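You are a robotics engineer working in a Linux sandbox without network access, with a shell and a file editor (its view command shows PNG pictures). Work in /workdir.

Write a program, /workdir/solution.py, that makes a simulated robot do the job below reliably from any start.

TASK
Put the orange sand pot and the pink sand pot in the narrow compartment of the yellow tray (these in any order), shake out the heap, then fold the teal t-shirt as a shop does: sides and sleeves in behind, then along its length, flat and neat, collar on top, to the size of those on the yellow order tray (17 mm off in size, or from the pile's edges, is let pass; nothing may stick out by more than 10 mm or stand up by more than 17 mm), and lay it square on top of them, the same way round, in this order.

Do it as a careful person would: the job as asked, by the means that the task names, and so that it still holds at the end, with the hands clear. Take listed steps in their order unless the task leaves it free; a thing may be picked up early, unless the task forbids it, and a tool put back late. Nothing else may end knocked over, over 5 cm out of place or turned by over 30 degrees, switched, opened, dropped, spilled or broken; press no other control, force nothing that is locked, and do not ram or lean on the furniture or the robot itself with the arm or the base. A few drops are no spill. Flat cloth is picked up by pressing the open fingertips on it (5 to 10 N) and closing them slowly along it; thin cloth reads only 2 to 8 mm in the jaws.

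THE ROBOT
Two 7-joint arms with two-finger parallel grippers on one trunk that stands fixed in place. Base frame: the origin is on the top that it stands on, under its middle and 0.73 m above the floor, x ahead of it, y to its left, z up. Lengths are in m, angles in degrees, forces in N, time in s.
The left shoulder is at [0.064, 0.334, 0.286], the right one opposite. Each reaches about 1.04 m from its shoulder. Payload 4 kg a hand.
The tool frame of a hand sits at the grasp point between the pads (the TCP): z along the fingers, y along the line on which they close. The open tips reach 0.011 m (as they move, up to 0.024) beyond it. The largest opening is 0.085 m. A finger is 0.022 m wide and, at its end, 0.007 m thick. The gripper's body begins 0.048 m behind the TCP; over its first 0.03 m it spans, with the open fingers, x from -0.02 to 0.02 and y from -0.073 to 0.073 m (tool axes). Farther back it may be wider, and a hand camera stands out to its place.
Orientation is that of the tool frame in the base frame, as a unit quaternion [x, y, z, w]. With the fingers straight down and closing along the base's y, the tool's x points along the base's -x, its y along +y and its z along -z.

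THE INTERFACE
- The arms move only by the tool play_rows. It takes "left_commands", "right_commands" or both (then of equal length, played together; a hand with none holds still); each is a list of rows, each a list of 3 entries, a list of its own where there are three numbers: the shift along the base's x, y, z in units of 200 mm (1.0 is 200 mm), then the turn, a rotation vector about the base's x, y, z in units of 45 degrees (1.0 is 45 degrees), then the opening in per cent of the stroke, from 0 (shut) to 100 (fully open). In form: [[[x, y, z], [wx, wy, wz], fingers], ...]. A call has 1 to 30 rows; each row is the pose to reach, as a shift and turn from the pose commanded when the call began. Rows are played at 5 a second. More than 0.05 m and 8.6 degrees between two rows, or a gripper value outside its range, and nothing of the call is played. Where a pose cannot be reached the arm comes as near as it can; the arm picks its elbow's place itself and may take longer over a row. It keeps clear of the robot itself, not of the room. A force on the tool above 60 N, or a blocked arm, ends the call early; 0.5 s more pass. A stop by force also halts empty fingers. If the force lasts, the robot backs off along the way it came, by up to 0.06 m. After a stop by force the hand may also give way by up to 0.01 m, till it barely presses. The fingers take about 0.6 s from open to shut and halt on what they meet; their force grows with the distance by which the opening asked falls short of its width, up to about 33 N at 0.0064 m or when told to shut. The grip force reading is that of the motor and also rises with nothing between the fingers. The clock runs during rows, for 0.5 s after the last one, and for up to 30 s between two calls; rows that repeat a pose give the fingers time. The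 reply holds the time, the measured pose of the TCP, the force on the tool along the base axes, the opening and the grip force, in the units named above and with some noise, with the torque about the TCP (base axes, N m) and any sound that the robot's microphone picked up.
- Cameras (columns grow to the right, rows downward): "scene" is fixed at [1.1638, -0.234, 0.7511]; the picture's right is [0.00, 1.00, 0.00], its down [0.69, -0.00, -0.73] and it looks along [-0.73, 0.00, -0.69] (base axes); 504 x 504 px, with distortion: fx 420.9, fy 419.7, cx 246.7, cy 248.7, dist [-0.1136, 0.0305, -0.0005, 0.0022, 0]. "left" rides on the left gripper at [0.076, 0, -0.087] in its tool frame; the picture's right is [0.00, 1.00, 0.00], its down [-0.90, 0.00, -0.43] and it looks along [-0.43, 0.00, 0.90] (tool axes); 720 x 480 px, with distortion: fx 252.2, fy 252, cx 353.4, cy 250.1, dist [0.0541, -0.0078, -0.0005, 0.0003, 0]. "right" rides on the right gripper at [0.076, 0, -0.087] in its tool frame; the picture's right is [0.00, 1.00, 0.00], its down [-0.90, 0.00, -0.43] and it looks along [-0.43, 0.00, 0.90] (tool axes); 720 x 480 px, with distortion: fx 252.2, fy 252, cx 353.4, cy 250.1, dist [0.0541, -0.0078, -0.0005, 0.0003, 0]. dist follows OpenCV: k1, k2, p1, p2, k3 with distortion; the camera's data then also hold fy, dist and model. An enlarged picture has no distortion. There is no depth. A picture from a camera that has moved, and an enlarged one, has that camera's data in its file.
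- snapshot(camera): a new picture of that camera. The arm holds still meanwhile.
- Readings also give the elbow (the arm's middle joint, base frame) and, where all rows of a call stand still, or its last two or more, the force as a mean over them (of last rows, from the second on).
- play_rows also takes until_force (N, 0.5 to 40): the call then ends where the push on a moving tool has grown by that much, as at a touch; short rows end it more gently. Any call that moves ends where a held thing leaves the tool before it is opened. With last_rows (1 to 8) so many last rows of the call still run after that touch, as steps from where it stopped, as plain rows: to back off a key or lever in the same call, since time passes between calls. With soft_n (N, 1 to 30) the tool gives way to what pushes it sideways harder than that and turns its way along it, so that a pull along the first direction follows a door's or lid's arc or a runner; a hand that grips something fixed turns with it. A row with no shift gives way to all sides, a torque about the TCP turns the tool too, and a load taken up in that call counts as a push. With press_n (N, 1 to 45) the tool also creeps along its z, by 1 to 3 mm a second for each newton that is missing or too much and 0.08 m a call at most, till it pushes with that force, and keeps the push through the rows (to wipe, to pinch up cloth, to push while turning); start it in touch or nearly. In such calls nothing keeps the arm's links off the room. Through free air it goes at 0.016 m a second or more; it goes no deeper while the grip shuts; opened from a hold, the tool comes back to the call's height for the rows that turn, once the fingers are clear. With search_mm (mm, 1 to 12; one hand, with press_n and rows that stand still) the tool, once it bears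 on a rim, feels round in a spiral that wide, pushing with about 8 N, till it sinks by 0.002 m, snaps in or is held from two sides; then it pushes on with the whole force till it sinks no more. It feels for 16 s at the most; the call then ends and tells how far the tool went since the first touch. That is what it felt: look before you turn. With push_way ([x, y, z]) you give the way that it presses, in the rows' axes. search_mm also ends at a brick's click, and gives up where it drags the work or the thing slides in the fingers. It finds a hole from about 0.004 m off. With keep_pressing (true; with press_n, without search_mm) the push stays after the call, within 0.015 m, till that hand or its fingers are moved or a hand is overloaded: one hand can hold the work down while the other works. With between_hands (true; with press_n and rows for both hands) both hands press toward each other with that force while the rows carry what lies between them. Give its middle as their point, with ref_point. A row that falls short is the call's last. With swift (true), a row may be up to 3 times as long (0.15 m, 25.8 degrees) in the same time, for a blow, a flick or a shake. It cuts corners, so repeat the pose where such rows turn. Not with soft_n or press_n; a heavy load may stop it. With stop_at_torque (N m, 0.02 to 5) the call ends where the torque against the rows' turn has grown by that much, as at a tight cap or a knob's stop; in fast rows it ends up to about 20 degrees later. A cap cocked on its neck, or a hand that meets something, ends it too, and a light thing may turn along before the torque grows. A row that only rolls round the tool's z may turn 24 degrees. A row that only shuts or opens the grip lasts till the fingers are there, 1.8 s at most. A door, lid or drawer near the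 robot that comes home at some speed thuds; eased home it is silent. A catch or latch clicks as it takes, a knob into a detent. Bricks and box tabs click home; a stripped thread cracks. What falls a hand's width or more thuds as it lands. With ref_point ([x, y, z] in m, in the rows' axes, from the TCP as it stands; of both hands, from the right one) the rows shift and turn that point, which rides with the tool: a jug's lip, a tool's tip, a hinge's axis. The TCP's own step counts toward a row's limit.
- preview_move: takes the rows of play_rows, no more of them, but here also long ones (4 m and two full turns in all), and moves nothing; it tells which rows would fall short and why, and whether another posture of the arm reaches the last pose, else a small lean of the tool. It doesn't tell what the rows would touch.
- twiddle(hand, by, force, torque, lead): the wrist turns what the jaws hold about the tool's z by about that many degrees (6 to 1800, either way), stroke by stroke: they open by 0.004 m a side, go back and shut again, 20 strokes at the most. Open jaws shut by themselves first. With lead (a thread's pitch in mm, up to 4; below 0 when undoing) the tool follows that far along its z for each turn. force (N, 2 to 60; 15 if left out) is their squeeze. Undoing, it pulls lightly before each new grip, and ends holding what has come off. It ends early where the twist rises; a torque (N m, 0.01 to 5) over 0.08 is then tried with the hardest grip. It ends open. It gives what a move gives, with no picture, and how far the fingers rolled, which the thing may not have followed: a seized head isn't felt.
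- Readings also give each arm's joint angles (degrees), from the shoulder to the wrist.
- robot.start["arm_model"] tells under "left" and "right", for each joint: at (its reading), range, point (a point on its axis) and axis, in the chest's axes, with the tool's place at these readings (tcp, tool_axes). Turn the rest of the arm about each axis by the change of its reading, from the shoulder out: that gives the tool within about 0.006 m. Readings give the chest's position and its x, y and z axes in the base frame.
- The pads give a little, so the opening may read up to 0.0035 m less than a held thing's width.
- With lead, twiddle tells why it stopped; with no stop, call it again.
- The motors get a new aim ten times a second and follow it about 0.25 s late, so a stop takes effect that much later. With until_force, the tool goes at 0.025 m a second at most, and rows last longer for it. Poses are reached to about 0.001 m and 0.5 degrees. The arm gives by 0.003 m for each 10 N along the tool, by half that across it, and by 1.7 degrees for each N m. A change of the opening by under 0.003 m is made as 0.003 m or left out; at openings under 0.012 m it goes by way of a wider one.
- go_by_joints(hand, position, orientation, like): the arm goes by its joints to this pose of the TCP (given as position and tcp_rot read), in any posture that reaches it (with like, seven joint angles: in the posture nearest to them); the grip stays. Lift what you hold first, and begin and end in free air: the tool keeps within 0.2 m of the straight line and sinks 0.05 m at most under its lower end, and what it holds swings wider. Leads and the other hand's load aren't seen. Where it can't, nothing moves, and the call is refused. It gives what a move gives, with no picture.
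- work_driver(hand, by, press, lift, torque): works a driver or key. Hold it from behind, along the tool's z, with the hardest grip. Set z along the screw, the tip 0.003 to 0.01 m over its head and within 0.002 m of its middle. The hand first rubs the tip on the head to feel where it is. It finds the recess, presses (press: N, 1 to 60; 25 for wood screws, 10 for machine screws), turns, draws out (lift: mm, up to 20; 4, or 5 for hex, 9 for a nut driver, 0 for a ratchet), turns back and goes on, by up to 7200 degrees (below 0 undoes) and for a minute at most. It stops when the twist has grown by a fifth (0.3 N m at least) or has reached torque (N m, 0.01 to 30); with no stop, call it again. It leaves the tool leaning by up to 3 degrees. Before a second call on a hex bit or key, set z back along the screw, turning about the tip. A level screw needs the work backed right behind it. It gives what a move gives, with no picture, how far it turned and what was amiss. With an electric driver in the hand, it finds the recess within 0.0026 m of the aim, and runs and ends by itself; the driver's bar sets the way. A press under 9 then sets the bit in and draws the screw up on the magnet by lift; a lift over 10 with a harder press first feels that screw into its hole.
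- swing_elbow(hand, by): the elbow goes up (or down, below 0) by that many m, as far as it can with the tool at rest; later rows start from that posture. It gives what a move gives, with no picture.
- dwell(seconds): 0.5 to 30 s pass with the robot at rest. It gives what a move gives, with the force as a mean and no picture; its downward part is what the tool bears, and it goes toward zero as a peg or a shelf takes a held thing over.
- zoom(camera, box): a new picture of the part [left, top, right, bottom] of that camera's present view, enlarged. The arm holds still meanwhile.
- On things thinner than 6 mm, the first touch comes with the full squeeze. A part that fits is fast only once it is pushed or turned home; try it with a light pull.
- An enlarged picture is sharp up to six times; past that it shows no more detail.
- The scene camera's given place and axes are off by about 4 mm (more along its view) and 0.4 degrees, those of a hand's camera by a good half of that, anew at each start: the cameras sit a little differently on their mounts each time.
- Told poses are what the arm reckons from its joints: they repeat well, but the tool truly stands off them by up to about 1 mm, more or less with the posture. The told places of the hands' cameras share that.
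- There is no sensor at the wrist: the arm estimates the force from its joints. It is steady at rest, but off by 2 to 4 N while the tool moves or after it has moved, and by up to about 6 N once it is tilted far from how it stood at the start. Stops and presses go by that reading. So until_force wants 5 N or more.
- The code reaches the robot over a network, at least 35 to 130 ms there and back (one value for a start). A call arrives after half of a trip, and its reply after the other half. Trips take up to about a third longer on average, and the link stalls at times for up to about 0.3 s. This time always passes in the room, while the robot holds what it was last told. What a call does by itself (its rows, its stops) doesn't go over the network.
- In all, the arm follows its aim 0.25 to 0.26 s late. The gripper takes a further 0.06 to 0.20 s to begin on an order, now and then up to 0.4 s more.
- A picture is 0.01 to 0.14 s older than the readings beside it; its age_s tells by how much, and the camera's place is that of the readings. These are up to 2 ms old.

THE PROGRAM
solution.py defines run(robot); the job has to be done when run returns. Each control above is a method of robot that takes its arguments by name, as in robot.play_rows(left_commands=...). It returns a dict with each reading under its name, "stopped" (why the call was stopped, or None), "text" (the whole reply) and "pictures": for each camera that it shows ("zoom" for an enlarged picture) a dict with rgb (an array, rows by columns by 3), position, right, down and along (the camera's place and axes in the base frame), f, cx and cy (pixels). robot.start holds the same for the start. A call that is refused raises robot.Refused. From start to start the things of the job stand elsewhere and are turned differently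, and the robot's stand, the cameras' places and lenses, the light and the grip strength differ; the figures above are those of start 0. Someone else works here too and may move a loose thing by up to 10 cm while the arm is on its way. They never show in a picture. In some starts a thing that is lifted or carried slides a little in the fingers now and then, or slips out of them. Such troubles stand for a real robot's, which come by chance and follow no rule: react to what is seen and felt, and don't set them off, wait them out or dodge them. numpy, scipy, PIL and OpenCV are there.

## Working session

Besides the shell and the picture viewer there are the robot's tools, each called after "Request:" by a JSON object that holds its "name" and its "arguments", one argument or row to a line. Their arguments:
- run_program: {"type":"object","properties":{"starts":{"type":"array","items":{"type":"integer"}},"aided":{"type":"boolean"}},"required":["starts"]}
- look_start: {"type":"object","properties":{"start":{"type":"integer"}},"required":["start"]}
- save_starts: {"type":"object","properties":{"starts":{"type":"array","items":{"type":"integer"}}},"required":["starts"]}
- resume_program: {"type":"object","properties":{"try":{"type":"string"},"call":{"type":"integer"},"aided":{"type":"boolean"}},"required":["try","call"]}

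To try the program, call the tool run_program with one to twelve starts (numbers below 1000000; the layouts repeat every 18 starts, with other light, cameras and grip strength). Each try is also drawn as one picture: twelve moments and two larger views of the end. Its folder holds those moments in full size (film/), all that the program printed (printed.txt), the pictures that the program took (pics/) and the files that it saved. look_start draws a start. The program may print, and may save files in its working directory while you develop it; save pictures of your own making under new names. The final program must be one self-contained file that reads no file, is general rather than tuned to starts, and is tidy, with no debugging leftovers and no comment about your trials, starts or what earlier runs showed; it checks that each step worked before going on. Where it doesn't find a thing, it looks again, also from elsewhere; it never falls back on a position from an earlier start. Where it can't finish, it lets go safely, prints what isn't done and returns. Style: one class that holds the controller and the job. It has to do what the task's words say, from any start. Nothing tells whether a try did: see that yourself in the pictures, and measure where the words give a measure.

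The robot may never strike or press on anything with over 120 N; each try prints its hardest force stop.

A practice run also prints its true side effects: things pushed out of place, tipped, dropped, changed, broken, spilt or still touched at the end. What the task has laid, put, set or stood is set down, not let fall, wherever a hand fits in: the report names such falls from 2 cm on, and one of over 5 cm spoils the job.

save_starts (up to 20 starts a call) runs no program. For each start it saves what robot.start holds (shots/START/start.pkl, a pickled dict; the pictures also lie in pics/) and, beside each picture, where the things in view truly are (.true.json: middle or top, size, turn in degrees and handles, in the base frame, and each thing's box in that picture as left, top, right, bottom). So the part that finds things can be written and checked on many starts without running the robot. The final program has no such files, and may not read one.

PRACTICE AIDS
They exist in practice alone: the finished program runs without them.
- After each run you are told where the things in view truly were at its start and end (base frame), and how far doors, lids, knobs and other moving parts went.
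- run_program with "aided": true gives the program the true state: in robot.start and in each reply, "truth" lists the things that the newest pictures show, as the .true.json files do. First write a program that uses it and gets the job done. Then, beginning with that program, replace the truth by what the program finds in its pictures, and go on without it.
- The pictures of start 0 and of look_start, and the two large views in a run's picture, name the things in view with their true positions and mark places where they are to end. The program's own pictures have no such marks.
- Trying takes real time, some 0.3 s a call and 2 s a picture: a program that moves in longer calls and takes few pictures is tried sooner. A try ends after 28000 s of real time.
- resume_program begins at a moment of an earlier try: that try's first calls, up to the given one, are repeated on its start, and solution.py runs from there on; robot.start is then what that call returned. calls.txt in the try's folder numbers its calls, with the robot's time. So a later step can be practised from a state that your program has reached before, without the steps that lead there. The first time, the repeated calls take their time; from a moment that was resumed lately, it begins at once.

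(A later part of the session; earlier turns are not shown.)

Request:
{"name": "run_program", "arguments": {
  "starts": [0,1,4,5,6,11,14,16,2,3,7,8],
  "aided": true
}}

```text
start 0: the program ran to its end; ended at 225 s after 102 calls; force stops 0; side effects: none; picture: runs/012_start0/film.png
truly, at the start (base frame, m): orange sand pot middle [0.52, -0.274, 0.022], turned -11.0 degrees; narrow compartment of the yellow tray top [0.73, -0.289, 0.004], turned -13.0 degrees; pink sand pot middle [0.506, -0.153, 0.022], turned -1.0 degrees; teal t-shirt middle [0.235, -0.159, 0.032], its own corners (two of the hem, then the upper outer ends) [[0.239, -0.238, 0.001], [0.23, -0.166, 0.001], [0.333, -0.11, 0.001], [0.158, -0.214, 0.001]], the middle of its top edge [0.257, -0.075, 0.005], 20% lying open
truly, at the end (base frame, m): orange sand pot middle [0.774, -0.298, 0.026], turned -11.0 degrees; narrow compartment of the yellow tray top [0.73, -0.289, 0.004], turned -13.0 degrees; pink sand pot middle [0.685, -0.277, 0.026], turned -1.0 degrees; teal t-shirt middle [0.412, -0.035, 0.009], its own corners (two of the hem, then the upper outer ends) [[0.577, -0.167, 0.01], [0.595, 0.099, 0.005], [0.323, 0.137, 0.001], [0.277, -0.192, 0.016]], the middle of its top edge [0.22, -0.033, 0.002], 75% lying open; batik mat middle [0.692, 0.18, 0.023], its own corners [[0.651, 0.261, 0.001], [0.79, 0.179, 0.003], [0.74, 0.238, 0.024], [0.625, 0.121, 0.001]], 22% lying open
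Traceback (most recent call last):
  File "solution.py", line 917, in run
    shirt, fit = s.spread(); s.log('SPREAD DONE')
                 ~~~~~~~~^^
  File "solution.py", line 547, in spread
    raise Failed('the t-shirt would not lie open')
<run_path>.Failed: the t-shirt would not lie open

done

start 1: the program ran to its end; ended at 226 s after 102 calls; force stops 0; side effects: none; picture: runs/012_start1/film.png
truly, at the start (base frame, m): orange sand pot middle [0.499, -0.229, 0.022], turned -12.0 degrees; narrow compartment of the yellow tray top [0.701, -0.303, 0.004], turned -7.0 degrees; pink sand pot middle [0.51, -0.14, 0.022], turned -14.0 degrees; teal t-shirt middle [0.235, -0.159, 0.032], its own corners (two of the hem, then the upper outer ends) [[0.239, -0.238, 0.001], [0.23, -0.166, 0.001], [0.333, -0.11, 0.001], [0.158, -0.214, 0.001]], the middle of its top edge [0.257, -0.075, 0.005], 20% lying open; batik mat middle [0.692, 0.18, 0.024], its own corners [[0.651, 0.261, 0.001], [0.789, 0.179, 0.003], [0.74, 0.238, 0.024], [0.624, 0.122, 0.001]], 22% lying open; folded teal t-shirt middle [0.723, -0.126, 0.035], turned -6.0 degrees; folded teal t-shirt middle [0.721, -0.128, 0.014], turned -7.0 degrees; yellow order tray middle [0.717, -0.168, 0.008], turned -7.0 degrees
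truly, at the end (base frame, m): orange sand pot middle [0.743, -0.305, 0.026], turned -12.0 degrees; narrow compartment of the yellow tray top [0.701, -0.303, 0.004], turned -7.0 degrees; pink sand pot middle [0.656, -0.294, 0.026], turned -14.0 degrees; teal t-shirt middle [0.399, -0.03, 0.006], its own corners (two of the hem, then the upper outer ends) [[0.577, -0.182, 0.002], [0.571, 0.111, 0.006], [0.328, 0.157, 0.011], [0.313, -0.21, 0.001]], the middle of its top edge [0.202, -0.025, 0.002], 81% lying open; batik mat middle [0.692, 0.18, 0.023], its own corners [[0.651, 0.261, 0.001], [0.79, 0.179, 0.003], [0.74, 0.238, 0.024], [0.625, 0.121, 0.001]], 22% lying open
Traceback (most recent call last):
  File "solution.py", line 917, in run
    shirt, fit = s.spread(); s.log('SPREAD DONE')
                 ~~~~~~~~^^
  File "solution.py", line 547, in spread
    raise Failed('the t-shirt would not lie open')
<run_path>.Failed: the t-shirt would not lie open

done

start 4: the program ran to its end; ended at 353 s after 151 calls; force stops 0; side effects: none; picture: runs/012_start4/film.png
truly, at the start (base frame, m): orange sand pot middle [0.517, -0.236, 0.022], turned 35.0 degrees; narrow compartment of the yellow tray top [0.741, -0.287, 0.004], turned 3.0 degrees; pink sand pot middle [0.516, -0.164, 0.022], turned -3.0 degrees; teal t-shirt middle [0.235, -0.159, 0.032], its own corners (two of the hem, then the upper outer ends) [[0.239, -0.238, 0.001], [0.23, -0.166, 0.001], [0.333, -0.11, 0.001], [0.158, -0.214, 0.001]], the middle of its top edge [0.257, -0.075, 0.005], 20% lying open; batik mat middle [0.692, 0.18, 0.024], its own corners [[0.651, 0.261, 0.001], [0.789, 0.179, 0.003], [0.74, 0.238, 0.024], [0.624, 0.122, 0.001]], 22%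 lying open
truly, at the end (base frame, m): orange sand pot middle [0.791, -0.279, 0.026], turned 35.0 degrees; narrow compartment of the yellow tray top [0.741, -0.287, 0.004], turned 3.0 degrees; pink sand pot middle [0.701, -0.283, 0.026], turned -3.0 degrees; teal t-shirt middle [0.678, -0.178, 0.045], its own corners (two of the hem, then the upper outer ends) [[0.517, -0.243, 0.008], [0.576, -0.179, 0.012], [0.826, -0.154, 0.049], [0.583, -0.197, 0.021]], the middle of its top edge [0.737, -0.037, 0.047], 38% lying open; folded teal t-shirt middle [0.732, -0.109, 0.035], turned 4.0 degrees; folded teal t-shirt middle [0.73, -0.111, 0.014], turned 3.0 degrees; yellow order tray middle [0.733, -0.152, 0.008], turned 3.0 degrees; batik mat middle [0.692, 0.18, 0.023], its own corners [[0.651, 0.261, 0.001], [0.79, 0.179, 0.003], [0.739, 0.236, 0.024], [0.626, 0.12, 0.001]], 22% lying open
done

start 5: the program ran to its end; ended at 341 s after 151 calls; force stops 0; side effects: none; picture: runs/012_start5/film.png
truly, at the start (base frame, m): orange sand pot middle [0.506, -0.22, 0.022], turned -5.0 degrees; narrow compartment of the yellow tray top [0.727, -0.294, 0.004], turned -5.0 degrees; pink sand pot middle [0.517, -0.121, 0.022], turned -5.0 degrees; teal t-shirt middle [0.235, -0.159, 0.032], its own corners (two of the hem, then the upper outer ends) [[0.239, -0.238, 0.001], [0.23, -0.166, 0.001], [0.333, -0.11, 0.001], [0.158, -0.214, 0.001]], the middle of its top edge [0.257, -0.075, 0.005], 20% lying open
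truly, at the end (base frame, m): orange sand pot middle [0.773, -0.302, 0.026], turned -6.0 degrees; narrow compartment of the yellow tray top [0.727, -0.294, 0.004], turned -5.0 degrees; pink sand pot middle [0.681, -0.292, 0.026], turned -5.0 degrees; teal t-shirt middle [0.699, -0.179, 0.048], its own corners (two of the hem, then the upper outer ends) [[0.53, -0.263, 0.021], [0.6, -0.126, 0.02], [0.807, -0.175, 0.059], [0.612, -0.183, 0.015]], the middle of its top edge [0.773, -0.047, 0.047], 39% lying open; folded teal t-shirt middle [0.743, -0.117, 0.035], turned -5.0 degrees; folded teal t-shirt middle [0.742, -0.119, 0.014], turned -5.0 degrees; yellow order tray middle [0.739, -0.159, 0.008], turned -5.0 degrees; batik mat middle [0.692, 0.18, 0.024], its own corners [[0.651, 0.261, 0.001], [0.789, 0.179, 0.003], [0.74, 0.237, 0.023], [0.625, 0.121, 0.001]], 22% lying open
done

start 6: the program ran to its end; ended at 351 s after 149 calls; force stops 0; side effects: none; picture: runs/012_start6/film.png
truly, at the start (base frame, m): orange sand pot middle [0.518, -0.224, 0.022], turned -27.0 degrees; narrow compartment of the yellow tray top [0.772, -0.28, 0.004], turned 0.0 degrees; pink sand pot middle [0.519, -0.147, 0.022], turned 0.0 degrees; teal t-shirt middle [0.235, -0.159, 0.032], its own corners (two of the hem, then the upper outer ends) [[0.239, -0.238, 0.001], [0.23, -0.166, 0.001], [0.333, -0.11, 0.001], [0.158, -0.214, 0.001]], the middle of its top edge [0.257, -0.075, 0.005], 20% lying open
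truly, at the end (base frame, m): orange sand pot middle [0.823, -0.274, 0.026], turned -27.0 degrees; narrow compartment of the yellow tray top [0.772, -0.28, 0.004], turned 0.0 degrees; pink sand pot middle [0.731, -0.275, 0.026], turned 0.0 degrees; teal t-shirt middle [0.739, -0.162, 0.047], its own corners (two of the hem, then the upper outer ends) [[0.577, -0.271, 0.013], [0.651, -0.1, 0.011], [0.859, -0.136, 0.048], [0.767, -0.083, 0.047]], the middle of its top edge [0.785, -0.045, 0.047], 39% lying open; folded teal t-shirt middle [0.773, -0.102, 0.035], turned 0.0 degrees; folded teal t-shirt middle [0.771, -0.103, 0.014], turned -1.0 degrees; yellow order tray middle [0.772, -0.144, 0.008], turned 0.0 degrees; batik mat middle [0.692, 0.18, 0.024], its own corners [[0.651, 0.261, 0.001], [0.79, 0.179, 0.003], [0.74, 0.238, 0.024], [0.624, 0.122, 0.001]], 22% lying open
done

start 11: the program ran to its end; ended at 215 s after 102 calls; force stops 0; side effects: none; picture: runs/012_start11/film.png
truly, at the start (base frame, m): orange sand pot middle [0.512, -0.262, 0.022], turned 16.0 degrees; narrow compartment of the yellow tray top [0.709, -0.304, 0.004], turned -6.0 degrees; pink sand pot middle [0.516, -0.125, 0.022], turned 26.0 degrees; teal t-shirt middle [0.235, -0.159, 0.032], its own corners (two of the hem, then the upper outer ends) [[0.239, -0.238, 0.001], [0.23, -0.166, 0.001], [0.333, -0.11, 0.001], [0.158, -0.214, 0.001]], the middle of its top edge [0.257, -0.075, 0.005], 20% lying open; folded teal t-shirt middle [0.729, -0.127, 0.035], turned -6.0 degrees; batik mat middle [0.692, 0.18, 0.024], its own corners [[0.651, 0.261, 0.001], [0.789, 0.179, 0.003], [0.74, 0.238, 0.024], [0.624, 0.122, 0.001]], 22% lying open
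truly, at the end (base frame, m): orange sand pot middle [0.755, -0.303, 0.026], turned 17.0 degrees; narrow compartment of the yellow tray top [0.709, -0.304, 0.004], turned -6.0 degrees; pink sand pot middle [0.665, -0.293, 0.026], turned 26.0 degrees; teal t-shirt middle [0.377, -0.002, 0.007], its own corners (two of the hem, then the upper outer ends) [[0.584, -0.15, 0.002], [0.571, 0.103, 0.006], [0.304, 0.153, 0.001], [0.277, -0.154, 0.001]], the middle of its top edge [0.184, 0.021, 0.002], 83% lying open; batik mat middle [0.692, 0.18, 0.023], its own corners [[0.651, 0.261, 0.001], [0.79, 0.179, 0.003], [0.74, 0.237, 0.023], [0.626, 0.12, 0.001]], 22% lying open
Traceback (most recent call last):
  File "solution.py", line 917, in run
    shirt, fit = s.spread(); s.log('SPREAD DONE')
                 ~~~~~~~~^^
  File "solution.py", line 547, in spread
    raise Failed('the t-shirt would not lie open')
<run_path>.Failed: the t-shirt would not lie open

done

start 14: the program ran to its end; ended at 367 s after 163 calls; force stops 0; side effects: none; picture: runs/012_start14/film.png
truly, at the start (base frame, m): orange sand pot middle [0.5, -0.237, 0.022], turned 21.0 degrees; narrow compartment of the yellow tray top [0.719, -0.291, 0.004], turned -5.0 degrees; pink sand pot middle [0.511, -0.142, 0.022], turned 5.0 degrees; teal t-shirt middle [0.235, -0.159, 0.032], its own corners (two of the hem, then the upper outer ends) [[0.239, -0.238, 0.001], [0.23, -0.166, 0.001], [0.333, -0.11, 0.001], [0.158, -0.214, 0.001]], the middle of its top edge [0.257, -0.075, 0.005], 20% lying open; folded teal t-shirt middle [0.736, -0.114, 0.035], turned -5.0 degrees
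truly, at the end (base frame, m): orange sand pot middle [0.675, -0.284, 0.026], turned 22.0 degrees; narrow compartment of the yellow tray top [0.719, -0.291, 0.004], turned -5.0 degrees; pink sand pot middle [0.765, -0.293, 0.026], turned 5.0 degrees; teal t-shirt middle [0.682, -0.174, 0.047], its own corners (two of the hem, then the upper outer ends) [[0.519, -0.211, 0.009], [0.604, -0.149, 0.006], [0.802, -0.18, 0.057], [0.611, -0.189, 0.042]], the middle of its top edge [0.758, -0.032, 0.047], 39% lying open; folded teal t-shirt middle [0.736, -0.114, 0.035], turned -5.0 degrees; folded teal t-shirt middle [0.734, -0.116, 0.014], turned -6.0 degrees; yellow order tray middle [0.731, -0.156, 0.008], turned -5.0 degrees; batik mat middle [0.692, 0.18, 0.023], its own corners [[0.651, 0.261, 0.001], [0.79, 0.179, 0.003], [0.74, 0.236, 0.024], [0.625, 0.121, 0.001]], 22% lying open
done

start 16: the program ran to its end; ended at 347 s after 151 calls; force stops 0; side effects: none; picture: runs/012_start16/film.png
truly, at the start (base frame, m): orange sand pot middle [0.5, -0.282, 0.022], turned 5.0 degrees; narrow compartment of the yellow tray top [0.721, -0.29, 0.004], turned -5.0 degrees; pink sand pot middle [0.505, -0.157, 0.022], turned -7.0 degrees; teal t-shirt middle [0.235, -0.159, 0.032], its own corners (two of the hem, then the upper outer ends) [[0.239, -0.238, 0.001], [0.23, -0.166, 0.001], [0.333, -0.11, 0.001], [0.158, -0.214, 0.001]], the middle of its top edge [0.257, -0.075, 0.005], 20% lying open; folded teal t-shirt middle [0.737, -0.113, 0.035], turned -4.0 degrees
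truly, at the end (base frame, m): orange sand pot middle [0.77, -0.29, 0.026], turned 5.0 degrees; narrow compartment of the yellow tray top [0.721, -0.29, 0.004], turned -5.0 degrees; pink sand pot middle [0.679, -0.282, 0.026], turned -7.0 degrees; teal t-shirt middle [0.685, -0.17, 0.049], its own corners (two of the hem, then the upper outer ends) [[0.563, -0.191, 0.006], [0.569, -0.162, 0.004], [0.762, -0.177, 0.062], [0.735, -0.121, 0.047]], the middle of its top edge [0.75, -0.058, 0.047], 34% lying open; folded teal t-shirt middle [0.737, -0.113, 0.035], turned -4.0 degrees; folded teal t-shirt middle [0.735, -0.114, 0.014], turned -5.0 degrees; yellow order tray middle [0.732, -0.155, 0.008], turned -5.0 degrees; batik mat middle [0.692, 0.18, 0.023], its own corners [[0.651, 0.261, 0.001], [0.79, 0.179, 0.003], [0.74, 0.236, 0.024], [0.628, 0.119, 0.001]], 22% lying open
done

start 2: the program ran to its end; ended at 348 s after 151 calls; force stops 0; side effects: none; picture: runs/012_start2/film.png
truly, at the start (base frame, m): orange sand pot middle [0.507, -0.277, 0.022], turned -36.0 degrees; narrow compartment of the yellow tray top [0.732, -0.273, 0.004], turned -7.0 degrees; pink sand pot middle [0.52, -0.151, 0.022], turned -4.0 degrees; teal t-shirt middle [0.253, -0.165, 0.032], its own corners (two of the hem, then the upper outer ends) [[0.249, -0.086, 0.001], [0.258, -0.158, 0.001], [0.155, -0.214, 0.001], [0.33, -0.11, 0.001]], the middle of its top edge [0.231, -0.249, 0.005], 20% lying open
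truly, at the end (base frame, m): orange sand pot middle [0.778, -0.276, 0.026], turned -36.0 degrees; narrow compartment of the yellow tray top [0.732, -0.273, 0.004], turned -7.0 degrees; pink sand pot middle [0.687, -0.262, 0.026], turned -3.0 degrees; teal t-shirt middle [0.69, -0.158, 0.043], its own corners (two of the hem, then the upper outer ends) [[0.517, -0.243, 0.018], [0.589, -0.11, 0.011], [0.846, -0.156, 0.05], [0.628, -0.126, 0.03]], the middle of its top edge [0.768, -0.023, 0.048], 43% lying open; folded teal t-shirt middle [0.759, -0.099, 0.035], turned -5.0 degrees; folded teal t-shirt middle [0.753, -0.098, 0.014], turned -8.0 degrees; yellow order tray middle [0.749, -0.138, 0.008], turned -7.0 degrees; batik mat middle [0.692, 0.18, 0.023], its own corners [[0.651, 0.261, 0.001], [0.789, 0.179, 0.003], [0.739, 0.237, 0.024], [0.624, 0.122, 0.001]], 22% lying open
done

start 3: the program ran to its end; ended at 289 s after 121 calls; force stops 0; side effects: party tee is still touched; picture: runs/012_start3/film.png
truly, at the start (base frame, m): orange sand pot middle [0.491, -0.239, 0.022], turned -24.0 degrees; narrow compartment of the yellow tray top [0.712, -0.307, 0.004], turned -4.0 degrees; pink sand pot middle [0.506, -0.142, 0.022], turned 4.0 degrees; teal t-shirt middle [0.253, -0.165, 0.032], its own corners (two of the hem, then the upper outer ends) [[0.249, -0.086, 0.001], [0.258, -0.158, 0.001], [0.155, -0.214, 0.001], [0.33, -0.11, 0.001]], the middle of its top edge [0.231, -0.249, 0.005], 20% lying open; folded teal t-shirt middle [0.726, -0.13, 0.035], turned -4.0 degrees; folded teal t-shirt middle [0.724, -0.131, 0.014], turned -5.0 degrees; batik mat middle [0.692, 0.18, 0.024], its own corners [[0.651, 0.261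, 0.001], [0.789, 0.179, 0.003], [0.74, 0.238, 0.024], [0.624, 0.122, 0.001]], 22% lying open; yellow order tray middle [0.722, -0.172, 0.008], turned -4.0 degrees
truly, at the end (base frame, m): orange sand pot middle [0.759, -0.307, 0.026], turned -24.0 degrees; narrow compartment of the yellow tray top [0.712, -0.307, 0.004], turned -4.0 degrees; pink sand pot middle [0.668, -0.302, 0.026], turned 4.0 degrees; teal t-shirt middle [0.391, -0.019, 0.019], its own corners (two of the hem, then the upper outer ends) [[0.279, -0.089, 0.002], [0.466, -0.085, 0.002], [0.373, 0.045, 0.015], [0.439, 0.065, 0.001]], the middle of its top edge [0.43, 0.138, 0.002], 39% lying open; folded teal t-shirt middle [0.726, -0.13, 0.035], turned -4.0 degrees; folded teal t-shirt middle [0.724, -0.131, 0.014], turned -5.0 degrees; yellow order tray middle [0.722, -0.172, 0.008], turned -4.0 degrees; batik mat middle [0.692, 0.18, 0.023], its own corners [[0.651, 0.261, 0.001], [0.79, 0.179, 0.003], [0.739, 0.235, 0.024], [0.625, 0.121, 0.001]], 22% lying open
~~~~~~~~~~~^^^^^^^
  File "solution.py", line 737, in fold_length
    self.carry(*legs[:3], step=0.03)
    ~~~~~~~~~~^^^^^^^^^^^^^^^^^^^^^^
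  File "solution.py", line 402, in carry
    raise Slipped('the cloth slipped or caught on the way')
<run_path>.Slipped: the cloth slipped or caught on the way

done

start 7: the program ran to its end; ended at 308 s after 136 calls; force stops 0; side effects: none; picture: runs/012_start7/film.png
truly, at the start (base frame, m): orange sand pot middle [0.5, -0.242, 0.022], turned 15.0 degrees; narrow compartment of the yellow tray top [0.692, -0.302, 0.004], turned 2.0 degrees; pink sand pot middle [0.51, -0.123, 0.022], turned 4.0 degrees; teal t-shirt middle [0.253, -0.165, 0.032], its own corners (two of the hem, then the upper outer ends) [[0.249, -0.086, 0.001], [0.258, -0.158, 0.001], [0.155, -0.214, 0.001], [0.33, -0.11, 0.001]], the middle of its top edge [0.231, -0.249, 0.005], 20% lying open; folded teal t-shirt middle [0.685, -0.124, 0.035], turned 3.0 degrees; folded teal t-shirt middle [0.684, -0.126, 0.014], turned 2.0 degrees
truly, at the end (base frame, m): orange sand pot middle [0.736, -0.3, 0.026], turned 15.0 degrees; narrow compartment of the yellow tray top [0.692, -0.302, 0.004], turned 2.0 degrees; pink sand pot middle [0.646, -0.303, 0.026], turned 4.0 degrees; teal t-shirt middle [0.664, -0.155, 0.044], its own corners (two of the hem, then the upper outer ends) [[0.519, -0.16, 0.006], [0.695, -0.045, 0.06], [0.753, -0.088, 0.06], [0.503, -0.107, 0.001]], the middle of its top edge [0.68, -0.081, 0.057], 42% lying open; folded teal t-shirt middle [0.685, -0.124, 0.035], turned 3.0 degrees; folded teal t-shirt middle [0.684, -0.126, 0.014], turned 2.0 degrees; yellow order tray middle [0.686, -0.167, 0.008], turned 2.0 degrees; batik mat middle [0.692, 0.18, 0.024], its own corners [[0.651, 0.261, 0.001], [0.79, 0.179, 0.003], [0.739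, 0.236, 0.024], [0.624, 0.121, 0.001]], 22% lying open
done

start 8: the program ran to its end; ended at 277 s after 126 calls; force stops 0; side effects: none; picture: runs/012_start8/film.png
truly, at the start (base frame, m): orange sand pot middle [0.523, -0.281, 0.022], turned 10.0 degrees; narrow compartment of the yellow tray top [0.753, -0.312, 0.004], turned 3.0 degrees; pink sand pot middle [0.523, -0.173, 0.022], turned 0.0 degrees; teal t-shirt middle [0.253, -0.165, 0.032], its own corners (two of the hem, then the upper outer ends) [[0.249, -0.086, 0.001], [0.258, -0.158, 0.001], [0.155, -0.214, 0.001], [0.33, -0.11, 0.001]], the middle of its top edge [0.231, -0.249, 0.005], 20% lying open; folded teal t-shirt middle [0.744, -0.134, 0.035], turned 4.0 degrees; folded teal t-shirt middle [0.742, -0.136, 0.014], turned 3.0 degrees; yellow order tray middle [0.745, -0.177, 0.008], turned 3.0 degrees; batik mat middle [0.692, 0.181, 0.024], its own corners [[0.651, 0.261, 0.001], [0.789, 0.179, 0.003], [0.74, 0.238, 0.024], [0.624, 0.122, 0.001]], 22% lying open
truly, at the end (base frame, m): orange sand pot middle [0.796, -0.307, 0.026], turned 12.0 degrees; narrow compartment of the yellow tray top [0.753, -0.312, 0.004], turned 3.0 degrees; pink sand pot middle [0.706, -0.31, 0.026], turned -1.0 degrees; teal t-shirt middle [0.294, -0.05, 0.012], its own corners (two of the hem, then the upper outer ends) [[0.267, 0.174, 0.021], [0.212, -0.01, 0.009], [0.343, -0.204, 0.004], [0.255, -0.106, 0.008]], the middle of its top edge [0.254, -0.194, 0.012], 37% lying open; batik mat middle [0.692, 0.18, 0.024], its own corners [[0.651, 0.261, 0.001], [0.789, 0.179, 0.003], [0.74, 0.237, 0.023], [0.624, 0.122, 0.001]], 22% lying open
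Traceback (most recent call last):
  File "solution.py", line 917, in run
    shirt, fit = s.spread(); s.log('SPREAD DONE')
                 ~~~~~~~~^^
  File "solution.py", line 547, in spread
    raise Failed('the t-shirt would not lie open')
<run_path>.Failed: the t-shirt would not lie open

done
```

```bash
cd /workdir/dev; cat vm.py; for s in 0 1 4 5 6 11 14 16 2 3 7 8; do echo "== $s"; grep -E "fit|open\?|pass|strip|slipped|SHORT|DONE" ../runs/012_start$s/log.txt | cut -c1-190; done
```

```text
import sys,glob,cv2,numpy as np
run=sys.argv[1]; ks=sys.argv[2].split(','); H=int(sys.argv[3]) if len(sys.argv)>3 else 200
skip=sys.argv[4] if len(sys.argv)>4 else ''
W=1900; rows=[]
for k in ks:
    fs=sorted(glob.glob(f'/workdir/runs/{run}_start{k}/v*.png'))
    if skip: fs=eval('fs['+skip+']')
    ims=[]
    for f in fs:
        im=cv2.imread(f); im=cv2.resize(im,(int(im.shape[1]*H/im.shape[0]),H),interpolation=cv2.INTER_AREA)
        cv2.putText(im,f'{k}:{f[-6:-4]}',(3,H-4),0,0.45,(0,255,255),1); ims.append(im)
    cur=[]
    for im in ims:
        if sum(i.shape[1] for i in cur)+im.shape[1]>W: rows.append(np.hstack(cur)); cur=[]
        cur.append(im)
    if cur: rows.append(np.hstack(cur))
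W=max(r.shape[1] for r in rows)
cv2.imwrite('/tmp/m.png',np.vstack([np.pad(r,((0,2),(0,W-r.shape[1]),(0,0))) for r in rows]))
== 0
[55.4 80s] POTS DONE namespace(at=np.complex128(0.760598714169433-0.1552854025902875j), way=np.complex128(0.2316205959210131+0.9728061983456169j), size=(0.36177213118946533+0.232342586039345
[58.6 85s] fit 0.598 [0.134, -0.066, 3.112, 1.526, 0.004, 0.291, -0.076] face False
[108.7 681s] fit 0.956 [0.33, 0.02, -0.005, -3.134, -0.02, 0.228, -0.078] face False
[108.7 681s] pass hem
[145.9 912s] fit 0.874 [0.331, 0.002, 3.202] face False
[145.9 912s] pass shoulders
[185.0 1150s] fit 0.803 [0.314, -0.029, -0.12] face True
[185.0 1150s] pass hem
[224.5 1403s] fit 0.845 [0.427, -0.035, -0.025] face True
    shirt, fit = s.spread(); s.log('SPREAD DONE')
== 1
[58.0 83s] POTS DONE namespace(at=np.complex128(0.715132110023496-0.16658759255559175j), way=np.complex128(0.12154135270272556+0.9925863688252146j), size=(0.36027575442232085+0.2309154215801
[60.8 88s] fit 0.607 [0.111, -0.11, 3.434, 1.862, 0.004, 0.203, -0.087] face False
[116.6 614s] fit 0.957 [0.321, 0.02, 0.055, 3.109, -0.017, 0.238, 0.013] face False
[116.6 614s] pass hem
[150.9 824s] fit 0.869 [0.294, 0.0, 3.142] face False
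[150.9 824s] pass shoulders
[187.5 1085s] fit 0.853 [0.337, -0.01, -0.06] face True
[187.5 1085s] open? [0.047 0.052 0.041] [ 0.005 -0.001]
[187.5 1085s] pass hem
[226.1 1299s] fit 0.866 [0.409, -0.032, 0.0] face True
[226.1 1299s] open? [0.044 0.043 0.042] [0.004 0.004]
    shirt, fit = s.spread(); s.log('SPREAD DONE')
== 4
[55.1 75s] POTS DONE namespace(at=np.complex128(0.7374110485011408-0.1462514612718792j), way=np.complex128(-0.05471259906133546+0.9985021439628536j), size=(0.3621021498004673+0.2323242441175
[58.8 81s] fit 0.59 [0.123, -0.115, 3.529, 1.957, 0.006, 0.21, -0.085] face False
[117.1 610s] fit 0.947 [0.364, 0.01, 0.065, -3.037, -0.008, 0.226, -0.079] face True
[117.1 610s] pass hem
[152.2 813s] fit 0.915 [0.379, -0.03, -0.025] face True
[152.2 813s] open? [0.026 0.031 0.024] [-0.008 -0.002]
[152.2 813s] pass shoulders
[188.8 1002s] fit 0.945 [0.35, -0.019, -0.025] face True
[188.8 1002s] open? [0.012 0.005 0.004] [-0.004 -0.002]
[188.8 1002s] SPREAD DONE
[227.4 1199s] strip (0.388+0.301j) -89.9 len 0.44 widths [0.18, 0.182, 0.18, 0.178, 0.178, 0.178, 0.178, 0.182, 0.182, 0.184, 0.184, 0.184, 0.186]
[267.1 1354s] strip (0.391+0.239j) -90.5 len 0.379 widths [0.182, 0.182, 0.18, 0.178, 0.178, 0.18, 0.18, 0.184, 0.184, 0.186, 0.194]
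[310.8 1563s] strip (0.383-0.054j) -89.3 len 0.227 widths [0.184, 0.19, 0.196, 0.198, 0.194, 0.192]
[344.1 1886s] PILE DONE
== 5
[53.8 77s] POTS DONE namespace(at=np.complex128(0.7393746714889698-0.1599016941967395j), way=np.complex128(0.08367493545444492+0.9964931034237846j), size=(0.3627193904228042+0.23265802512020
[56.6 82s] fit 0.612 [0.116, -0.107, 3.434, 1.863, 0.011, 0.213, -0.089] face False
[108.1 558s] fit 0.956 [0.35, -0.001, 6.254, -3.126, -0.001, 0.223, -0.125] face True
[108.1 558s] pass hem
[140.9 747s] fit 0.875 [0.413, -0.035, -0.095] face True
[140.9 747s] open? [0.036 0.035 0.039] [0.    0.011]
[140.9 747s] pass shoulders
[177.2 946s] fit 0.943 [0.348, -0.015, 0.035] face True
[177.2 946s] open? [0.    0.002 0.004] [-0.002 -0.002]
[177.2 946s] SPREAD DONE
[215.4 1174s] strip (0.385+0.29j) -89.4 len 0.443 widths [0.18, 0.178, 0.182, 0.178, 0.178, 0.178, 0.178, 0.176, 0.178, 0.176, 0.176, 0.176, 0.176]
[258.6 1391s] strip (0.387+0.207j) -90.0 len 0.368 widths [0.18, 0.178, 0.18, 0.18, 0.18, 0.18, 0.18, 0.18, 0.18, 0.184, 0.184]
[301.2 1601s] strip (0.38-0.064j) -87.3 len 0.237 widths [0.194, 0.196, 0.198, 0.194, 0.192, 0.19]
[333.9 1819s] PILE DONE
== 6
[54.9 74s] POTS DONE namespace(at=np.complex128(0.7750000000000001-0.142j), way=np.complex128(0.9999999999972223j), size=(0.3610000000010001+0.23100000000063892j), near=np.float64(0.66), nar
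[58.0 79s] fit 0.599 [0.133, -0.065, 3.127, 1.559, 0.009, 0.297, -0.076] face False
[109.0 509s] fit 0.946 [0.331, 0.002, 3.849, -3.161, -0.015, 0.233, -0.017] face False
[109.0 509s] pass hem
[109.0 509s] pass shoulders
[148.4 723s] fit 0.929 [0.343, -0.013, -0.025] face True
[148.4 723s] open? [0.008 0.001 0.002] [0.002 0.014]
[148.4 723s] SPREAD DONE
[187.2 940s] strip (0.387+0.293j) -89.7 len 0.442 widths [0.18, 0.18, 0.182, 0.18, 0.18, 0.18, 0.18, 0.18, 0.18, 0.178, 0.176, 0.184, 0.184]
[227.8 1106s] strip (0.397+0.232j) -90.8 len 0.415 widths [0.18, 0.182, 0.182, 0.18, 0.18, 0.18, 0.18, 0.18, 0.18, 0.18, 0.186, 0.182]
[265.9 1274s] strip (0.384+0.15j) -89.1 len 0.337 widths [0.18, 0.182, 0.182, 0.182, 0.18, 0.182, 0.182, 0.19, 0.192, 0.194]
[310.6 1476s] strip (0.384-0.06j) -88.0 len 0.246 widths [0.19, 0.194, 0.2, 0.198, 0.194, 0.196, 0.186]
[342.3 1720s] PILE DONE
== 11
[56.4 75s] POTS DONE namespace(at=np.complex128(0.7246924956933416-0.16578675748111332j), way=np.complex128(0.1096791339908398+0.9939670455107891j), size=(0.35992492772579254+0.2309285734776
[59.2 80s] fit 0.597 [0.12, -0.108, 3.48, 1.903, 0.009, 0.212, -0.085] face False
[109.9 566s] fit 0.95 [0.344, 0.018, 0.06, -3.077, 0.0, 0.229, -0.122] face True
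[109.9 566s] pass hem
[144.6 746s] fit 0.863 [0.393, -0.023, -0.06] face True
[144.6 746s] open? [0.035 0.036 0.046] [0.009 0.013]
[144.6 746s] pass shoulders
[180.0 935s] fit 0.931 [0.343, -0.022, 0.025] face True
[180.0 935s] open? [0.026 0.009 0.006] [0.002 0.004]
[180.0 935s] pass hem
[215.3 1104s] fit 0.877 [0.367, 0.001, -0.025] face True
[215.3 1104s] open? [0.024 0.027 0.044] [ 0.006 -0.   ]
    shirt, fit = s.spread(); s.log('SPREAD DONE')
== 14
[21.5 27s] !! SHORT stopped in row 2 (right hand): the force on the tool changed by as much as was asked; the commanded pose now lies on the row's line, as far along as the tool got {'right'
[72.3 101s] POTS DONE namespace(at=np.complex128(0.7322306696113754-0.1557318378493628j), way=np.complex128(0.0930524548551849+0.9956612077608941j), size=(0.36191323021344896+0.2325144946592
[75.5 106s] fit 0.61 [0.123, -0.072, 3.228, 1.661, 0.016, 0.293, -0.076] face False
[126.5 572s] fit 0.972 [0.342, 0.006, 0.02, 3.084, 0.001, 0.229, -0.077] face True
[126.5 572s] pass hem
[165.3 823s] fit 0.908 [0.367, -0.03, 0.025] face True
[165.3 823s] open? [0.028 0.025 0.01 ] [-0.004  0.004]
[165.3 823s] pass shoulders
[203.9 1058s] fit 0.945 [0.346, -0.019, -0.06] face True
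[203.9 1058s] open? [0.013 0.006 0.005] [-0.007  0.001]
[203.9 1058s] SPREAD DONE
[241.5 1273s] strip (0.384+0.293j) -89.8 len 0.441 widths [0.18, 0.178, 0.176, 0.176, 0.178, 0.18, 0.182, 0.182, 0.18, 0.178, 0.178, 0.18, 0.18]
[282.0 1436s] strip (0.384+0.209j) -90.0 len 0.364 widths [0.18, 0.178, 0.178, 0.178, 0.178, 0.18, 0.184, 0.184, 0.182, 0.186]
[326.1 1651s] strip (0.378-0.051j) -88.0 len 0.232 widths [0.188, 0.19, 0.19, 0.194, 0.194, 0.19]
[357.8 1906s] PILE DONE
== 16
[53.7 77s] POTS DONE namespace(at=np.complex128(0.7353103469389333-0.15327586425009507j), way=np.complex128(0.08304545525956887+0.9965457602916018j), size=(0.3604208373490531+0.2313681636193
[56.7 81s] fit 0.585 [0.119, -0.115, 3.515, 1.945, 0.009, 0.211, -0.088] face False
[110.6 751s] fit 0.951 [0.358, 0.013, 0.045, 3.073, 0.011, 0.236, 0.147] face True
[110.6 751s] pass hem
[145.3 931s] fit 0.874 [0.391, -0.03, 0.025] face True
[145.3 931s] open? [0.044 0.047 0.038] [-0.004  0.002]
[145.3 931s] pass shoulders
[184.6 1147s] fit 0.941 [0.348, -0.015, -0.035] face True
[184.6 1147s] open? [0.016 0.007 0.004] [-0.004 -0.   ]
[184.6 1147s] SPREAD DONE
[223.1 1345s] strip (0.384+0.303j) -89.8 len 0.434 widths [0.182, 0.186, 0.186, 0.186, 0.184, 0.184, 0.186, 0.186, 0.182, 0.18, 0.178, 0.176, 0.172]
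[263.4 1486s] strip (0.384+0.23j) -90.6 len 0.361 widths [0.182, 0.186, 0.188, 0.186, 0.184, 0.186, 0.186, 0.186, 0.184, 0.182]
[307.5 1659s] strip (0.38-0.03j) -90.9 len 0.225 widths [0.192, 0.192, 0.196, 0.196, 0.192, 0.186]
[339.8 1862s] PILE DONE
== 2
[58.0 76s] POTS DONE namespace(at=np.complex128(0.7483692308267821-0.13504615385532634j), way=np.complex128(0.12403473982432554+0.9922778760564688j), size=(0.35970845336621204+0.230216191114
[61.1 81s] fit 0.545 [0.157, -0.284, 0.389, -1.244, -0.001, 0.229, -0.261] face False
[115.0 569s] fit 0.925 [0.325, -0.02, 6.214, -3.108, -0.003, 0.224, 0.015] face True
[115.0 569s] pass hem
[148.1 758s] fit 0.869 [0.379, -0.026, 0.025] face True
[148.1 758s] open? [0.046 0.047 0.036] [-0.002  0.002]
[148.1 758s] pass shoulders
[186.3 976s] fit 0.943 [0.343, -0.015, -0.025] face True
[186.3 976s] open? [ 0.014  0.007 -0.002] [-0.004 -0.   ]
[186.3 976s] SPREAD DONE
[224.7 1178s] strip (0.385+0.288j) -90.7 len 0.435 widths [0.174, 0.174, 0.174, 0.172, 0.174, 0.174, 0.176, 0.178, 0.182, 0.184, 0.188, 0.188, 0.188]
[268.0 1372s] strip (0.386+0.224j) -90.8 len 0.374 widths [0.176, 0.174, 0.172, 0.174, 0.174, 0.176, 0.178, 0.178, 0.182, 0.186, 0.192]
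[311.2 1552s] strip (0.371-0.059j) -86.9 len 0.229 widths [0.193, 0.195, 0.193, 0.199, 0.189, 0.181]
[340.6 1714s] PILE DONE
== 3
[54.9 73s] POTS DONE namespace(at=np.complex128(0.7249431091517629-0.17013594299444346j), way=np.complex128(0.07455810860633069+0.9972166707569414j), size=(0.3653848366301899+0.2341809648955
[57.9 78s] fit 0.55 [0.109, -0.131, 0.409, 1.982, 0.016, 0.199, -0.109] face False
[108.8 571s] fit 0.933 [0.322, -0.019, 6.129, -3.144, 0.008, 0.236, -0.036] face True
[108.8 571s] pass hem
[141.9 851s] fit 0.912 [0.377, -0.035, -0.095] face True
[141.9 851s] open? [0.024 0.015 0.011] [0.001 0.012]
[141.9 851s] pass shoulders
[182.4 1086s] fit 0.953 [0.343, -0.015, 0.0] face True
[182.4 1086s] open? [0.008 0.009 0.   ] [-0.008 -0.004]
[182.4 1086s] SPREAD DONE
[220.9 1363s] strip (0.385+0.291j) -90.2 len 0.441 widths [0.184, 0.184, 0.184, 0.182, 0.182, 0.184, 0.184, 0.184, 0.186, 0.186, 0.188, 0.19, 0.188]
[263.7 1551s] strip (0.376+0.202j) -88.7 len 0.353 widths [0.182, 0.184, 0.186, 0.184, 0.184, 0.184, 0.184, 0.182, 0.23, 0.216]
[289.3 1697s] !! SHORT stopped in row 4 (right hand): the held thing left the tool; the commanded pose is now the measured one {'left': {'at': np.complex128(0.459-0.123j), 'z': np.float64(0.
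    raise Slipped('the cloth slipped or caught on the way')
<run_path>.Slipped: the cloth slipped or caught on the way
== 7
[54.0 76s] POTS DONE namespace(at=np.complex128(0.6861501748890959-0.16875401025852413j), way=np.complex128(-0.039968221756247785+0.9992009513826887j), size=(0.35983305080617733+0.2309761100
[56.8 81s] fit 0.574 [0.122, -0.13, 3.639, 2.021, 0.014, 0.196, -0.112] face False
[107.8 577s] fit 0.936 [0.337, -0.007, -0.07, 3.098, 0.004, 0.246, 0.026] face True
[107.8 577s] pass hem
[145.3 804s] fit 0.929 [0.351, -0.02, -0.03] face True
[145.3 804s] open? [0.014 0.021 0.018] [-0.006 -0.01 ]
[145.3 804s] pass shoulders
[182.1 1031s] fit 0.952 [0.337, -0.002, 0.01] face True
[182.1 1031s] open? [0.002 0.007 0.002] [-0.004 -0.004]
[182.1 1031s] SPREAD DONE
[221.6 1293s] strip (0.386+0.288j) -90.8 len 0.444 widths [0.182, 0.18, 0.18, 0.18, 0.182, 0.184, 0.184, 0.186, 0.186, 0.184, 0.19, 0.192, 0.192]
[269.0 1487s] strip (0.395+0.103j) -94.6 len 0.243 widths [0.261, 0.291, 0.269, 0.247, 0.223, 0.206]
[301.6 1725s] PILE DONE
== 8
[54.0 76s] POTS DONE namespace(at=np.complex128(0.7448902744679776-0.17480549355920427j), way=np.complex128(-0.04993771227162923+0.9987523341086663j), size=(0.3602512178301378+0.231012663119
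[57.1 81s] fit 0.56 [0.125, -0.141, 3.694, 2.125, 0.009, 0.197, -0.106] face False
[107.2 478s] fit 0.943 [0.294, 0.003, 3.785, 3.07, -0.01, 0.242, 0.0] face False
[107.2 478s] pass hem
[107.2 478s] pass shoulders
[164.6 971s] fit 0.892 [0.263, 0.018, 1.053, -3.132, -0.006, 0.24, -0.001] face False
[164.6 971s] pass hem
[164.6 971s] pass shoulders
[220.6 1414s] fit 0.627 [0.21, 0.004, 4.811, -3.042, 0.004, 0.215, -0.007] face False
[277.0 1815s] fit 0.749 [0.378, -0.023, 1.665, 0.09, 0.004, 0.376, -0.049] face False
    shirt, fit = s.spread(); s.log('SPREAD DONE')
```

```bash
cd /workdir/dev; python3 vm.py 012 0,1,4,5,6,11 170; ls ../runs/012_start4
```

```text
calls.txt
film
film.png
log.txt
pics
printed.txt
solution.py
v01.png
v02.png
v03.png
v04.png
v05.png
v06.png
v07.png
v08.png
v09.png
v10.png
```

View /tmp/m.png

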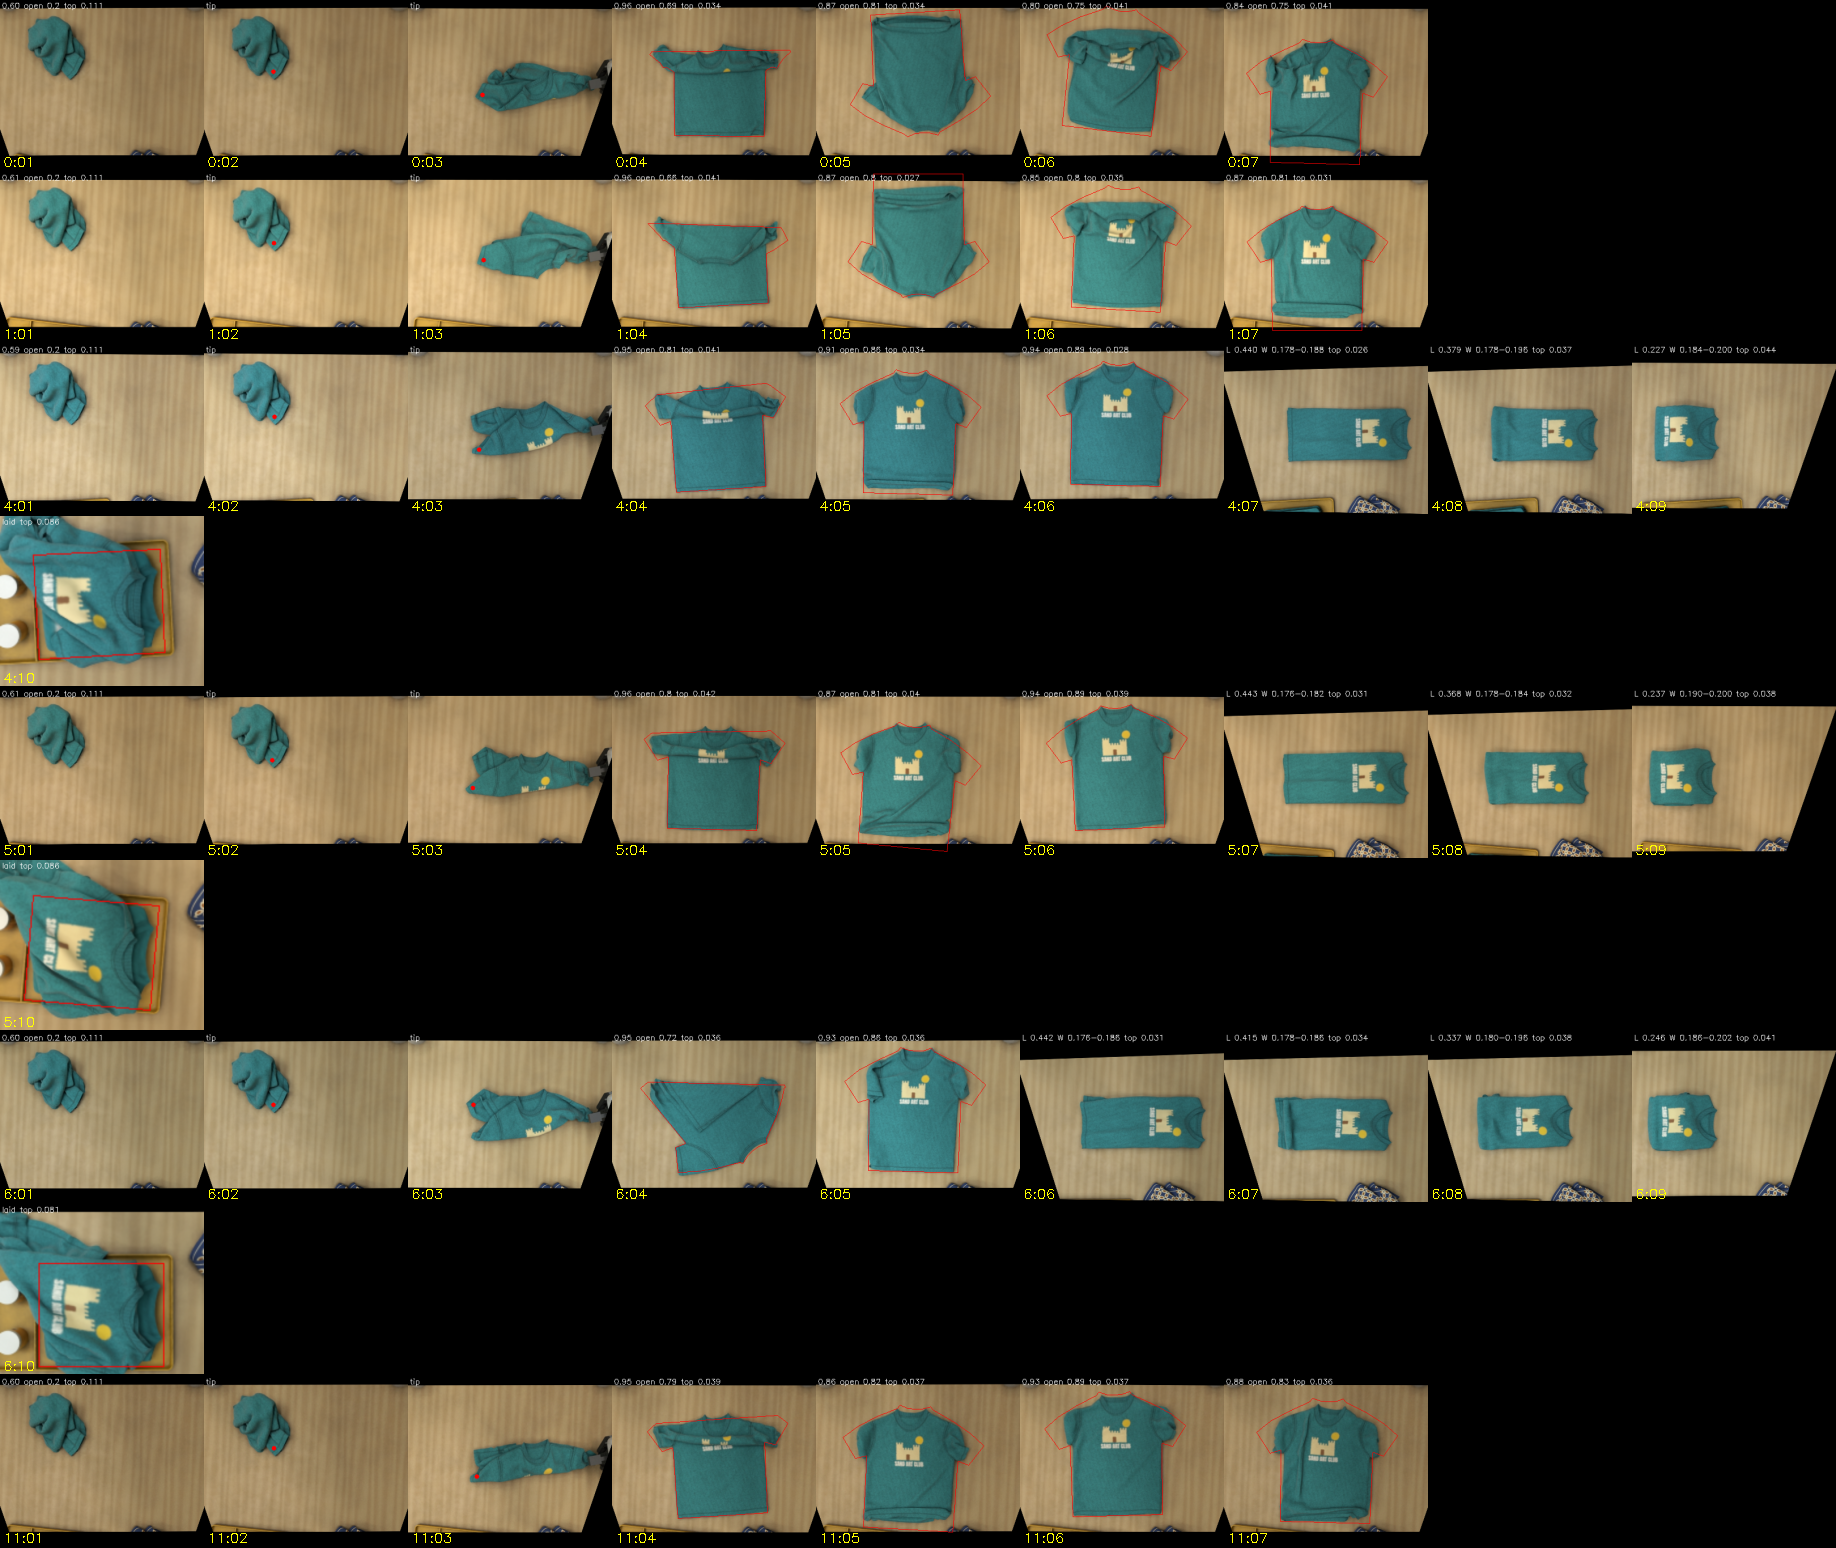

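```bash
cd /workdir/dev; python3 vm.py 012 14,16,2,3,7,8 155; cat ../runs/012_start4/calls.txt | tail -42 | cut -c1-110; ls ../runs/012_start4/pics | tail -30
```

```text
110 257.0 s play_rows
111 258.2 s play_rows
112 261.5 s play_rows
113 267.1 s play_rows
114 267.2 s zoom
115 268.9 s go_by_joints
116 279.7 s go_by_joints
117 282.1 s play_rows
118 283.3 s play_rows
119 284.5 s play_rows
120 290.6 s play_rows
121 292.7 s play_rows
122 292.8 s zoom
123 295.2 s play_rows
124 296.4 s play_rows
125 297.5 s play_rows
126 301.7 s play_rows
127 307.3 s play_rows
128 307.4 s zoom
129 309.0 s play_rows
130 310.8 s play_rows
131 310.9 s zoom
132 311.0 s zoom
133 313.1 s go_by_joints
134 321.0 s go_by_joints
135 324.4 s play_rows
136 325.6 s play_rows
137 326.8 s play_rows
138 332.9 s play_rows
139 335.5 s play_rows
140 335.6 s zoom
141 338.4 s play_rows
142 341.0 s play_rows
143 342.9 s play_rows
144 344.1 s play_rows
145 347.5 s play_rows
146 349.6 s play_rows
147 349.7 s zoom
148 351.2 s play_rows
149 352.6 s play_rows
150 352.6 s zoom
151 352.8 s zoom
093_zoom.json
093_zoom.png
103_zoom.json
103_zoom.png
111_zoom.json
111_zoom.png
127_zoom.json
127_zoom.png
128_zoom.json
128_zoom.png
138_zoom.json
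138_zoom.png
144_zoom.json
144_zoom.png
153_zoom.json
153_zoom.png
160_zoom.json
160_zoom.png
164_zoom.json
164_zoom.png
165_zoom.json
165_zoom.png
174_zoom.json
174_zoom.png
181_zoom.json
181_zoom.png
185_zoom.json
185_zoom.png
186_zoom.json
186_zoom.png
```

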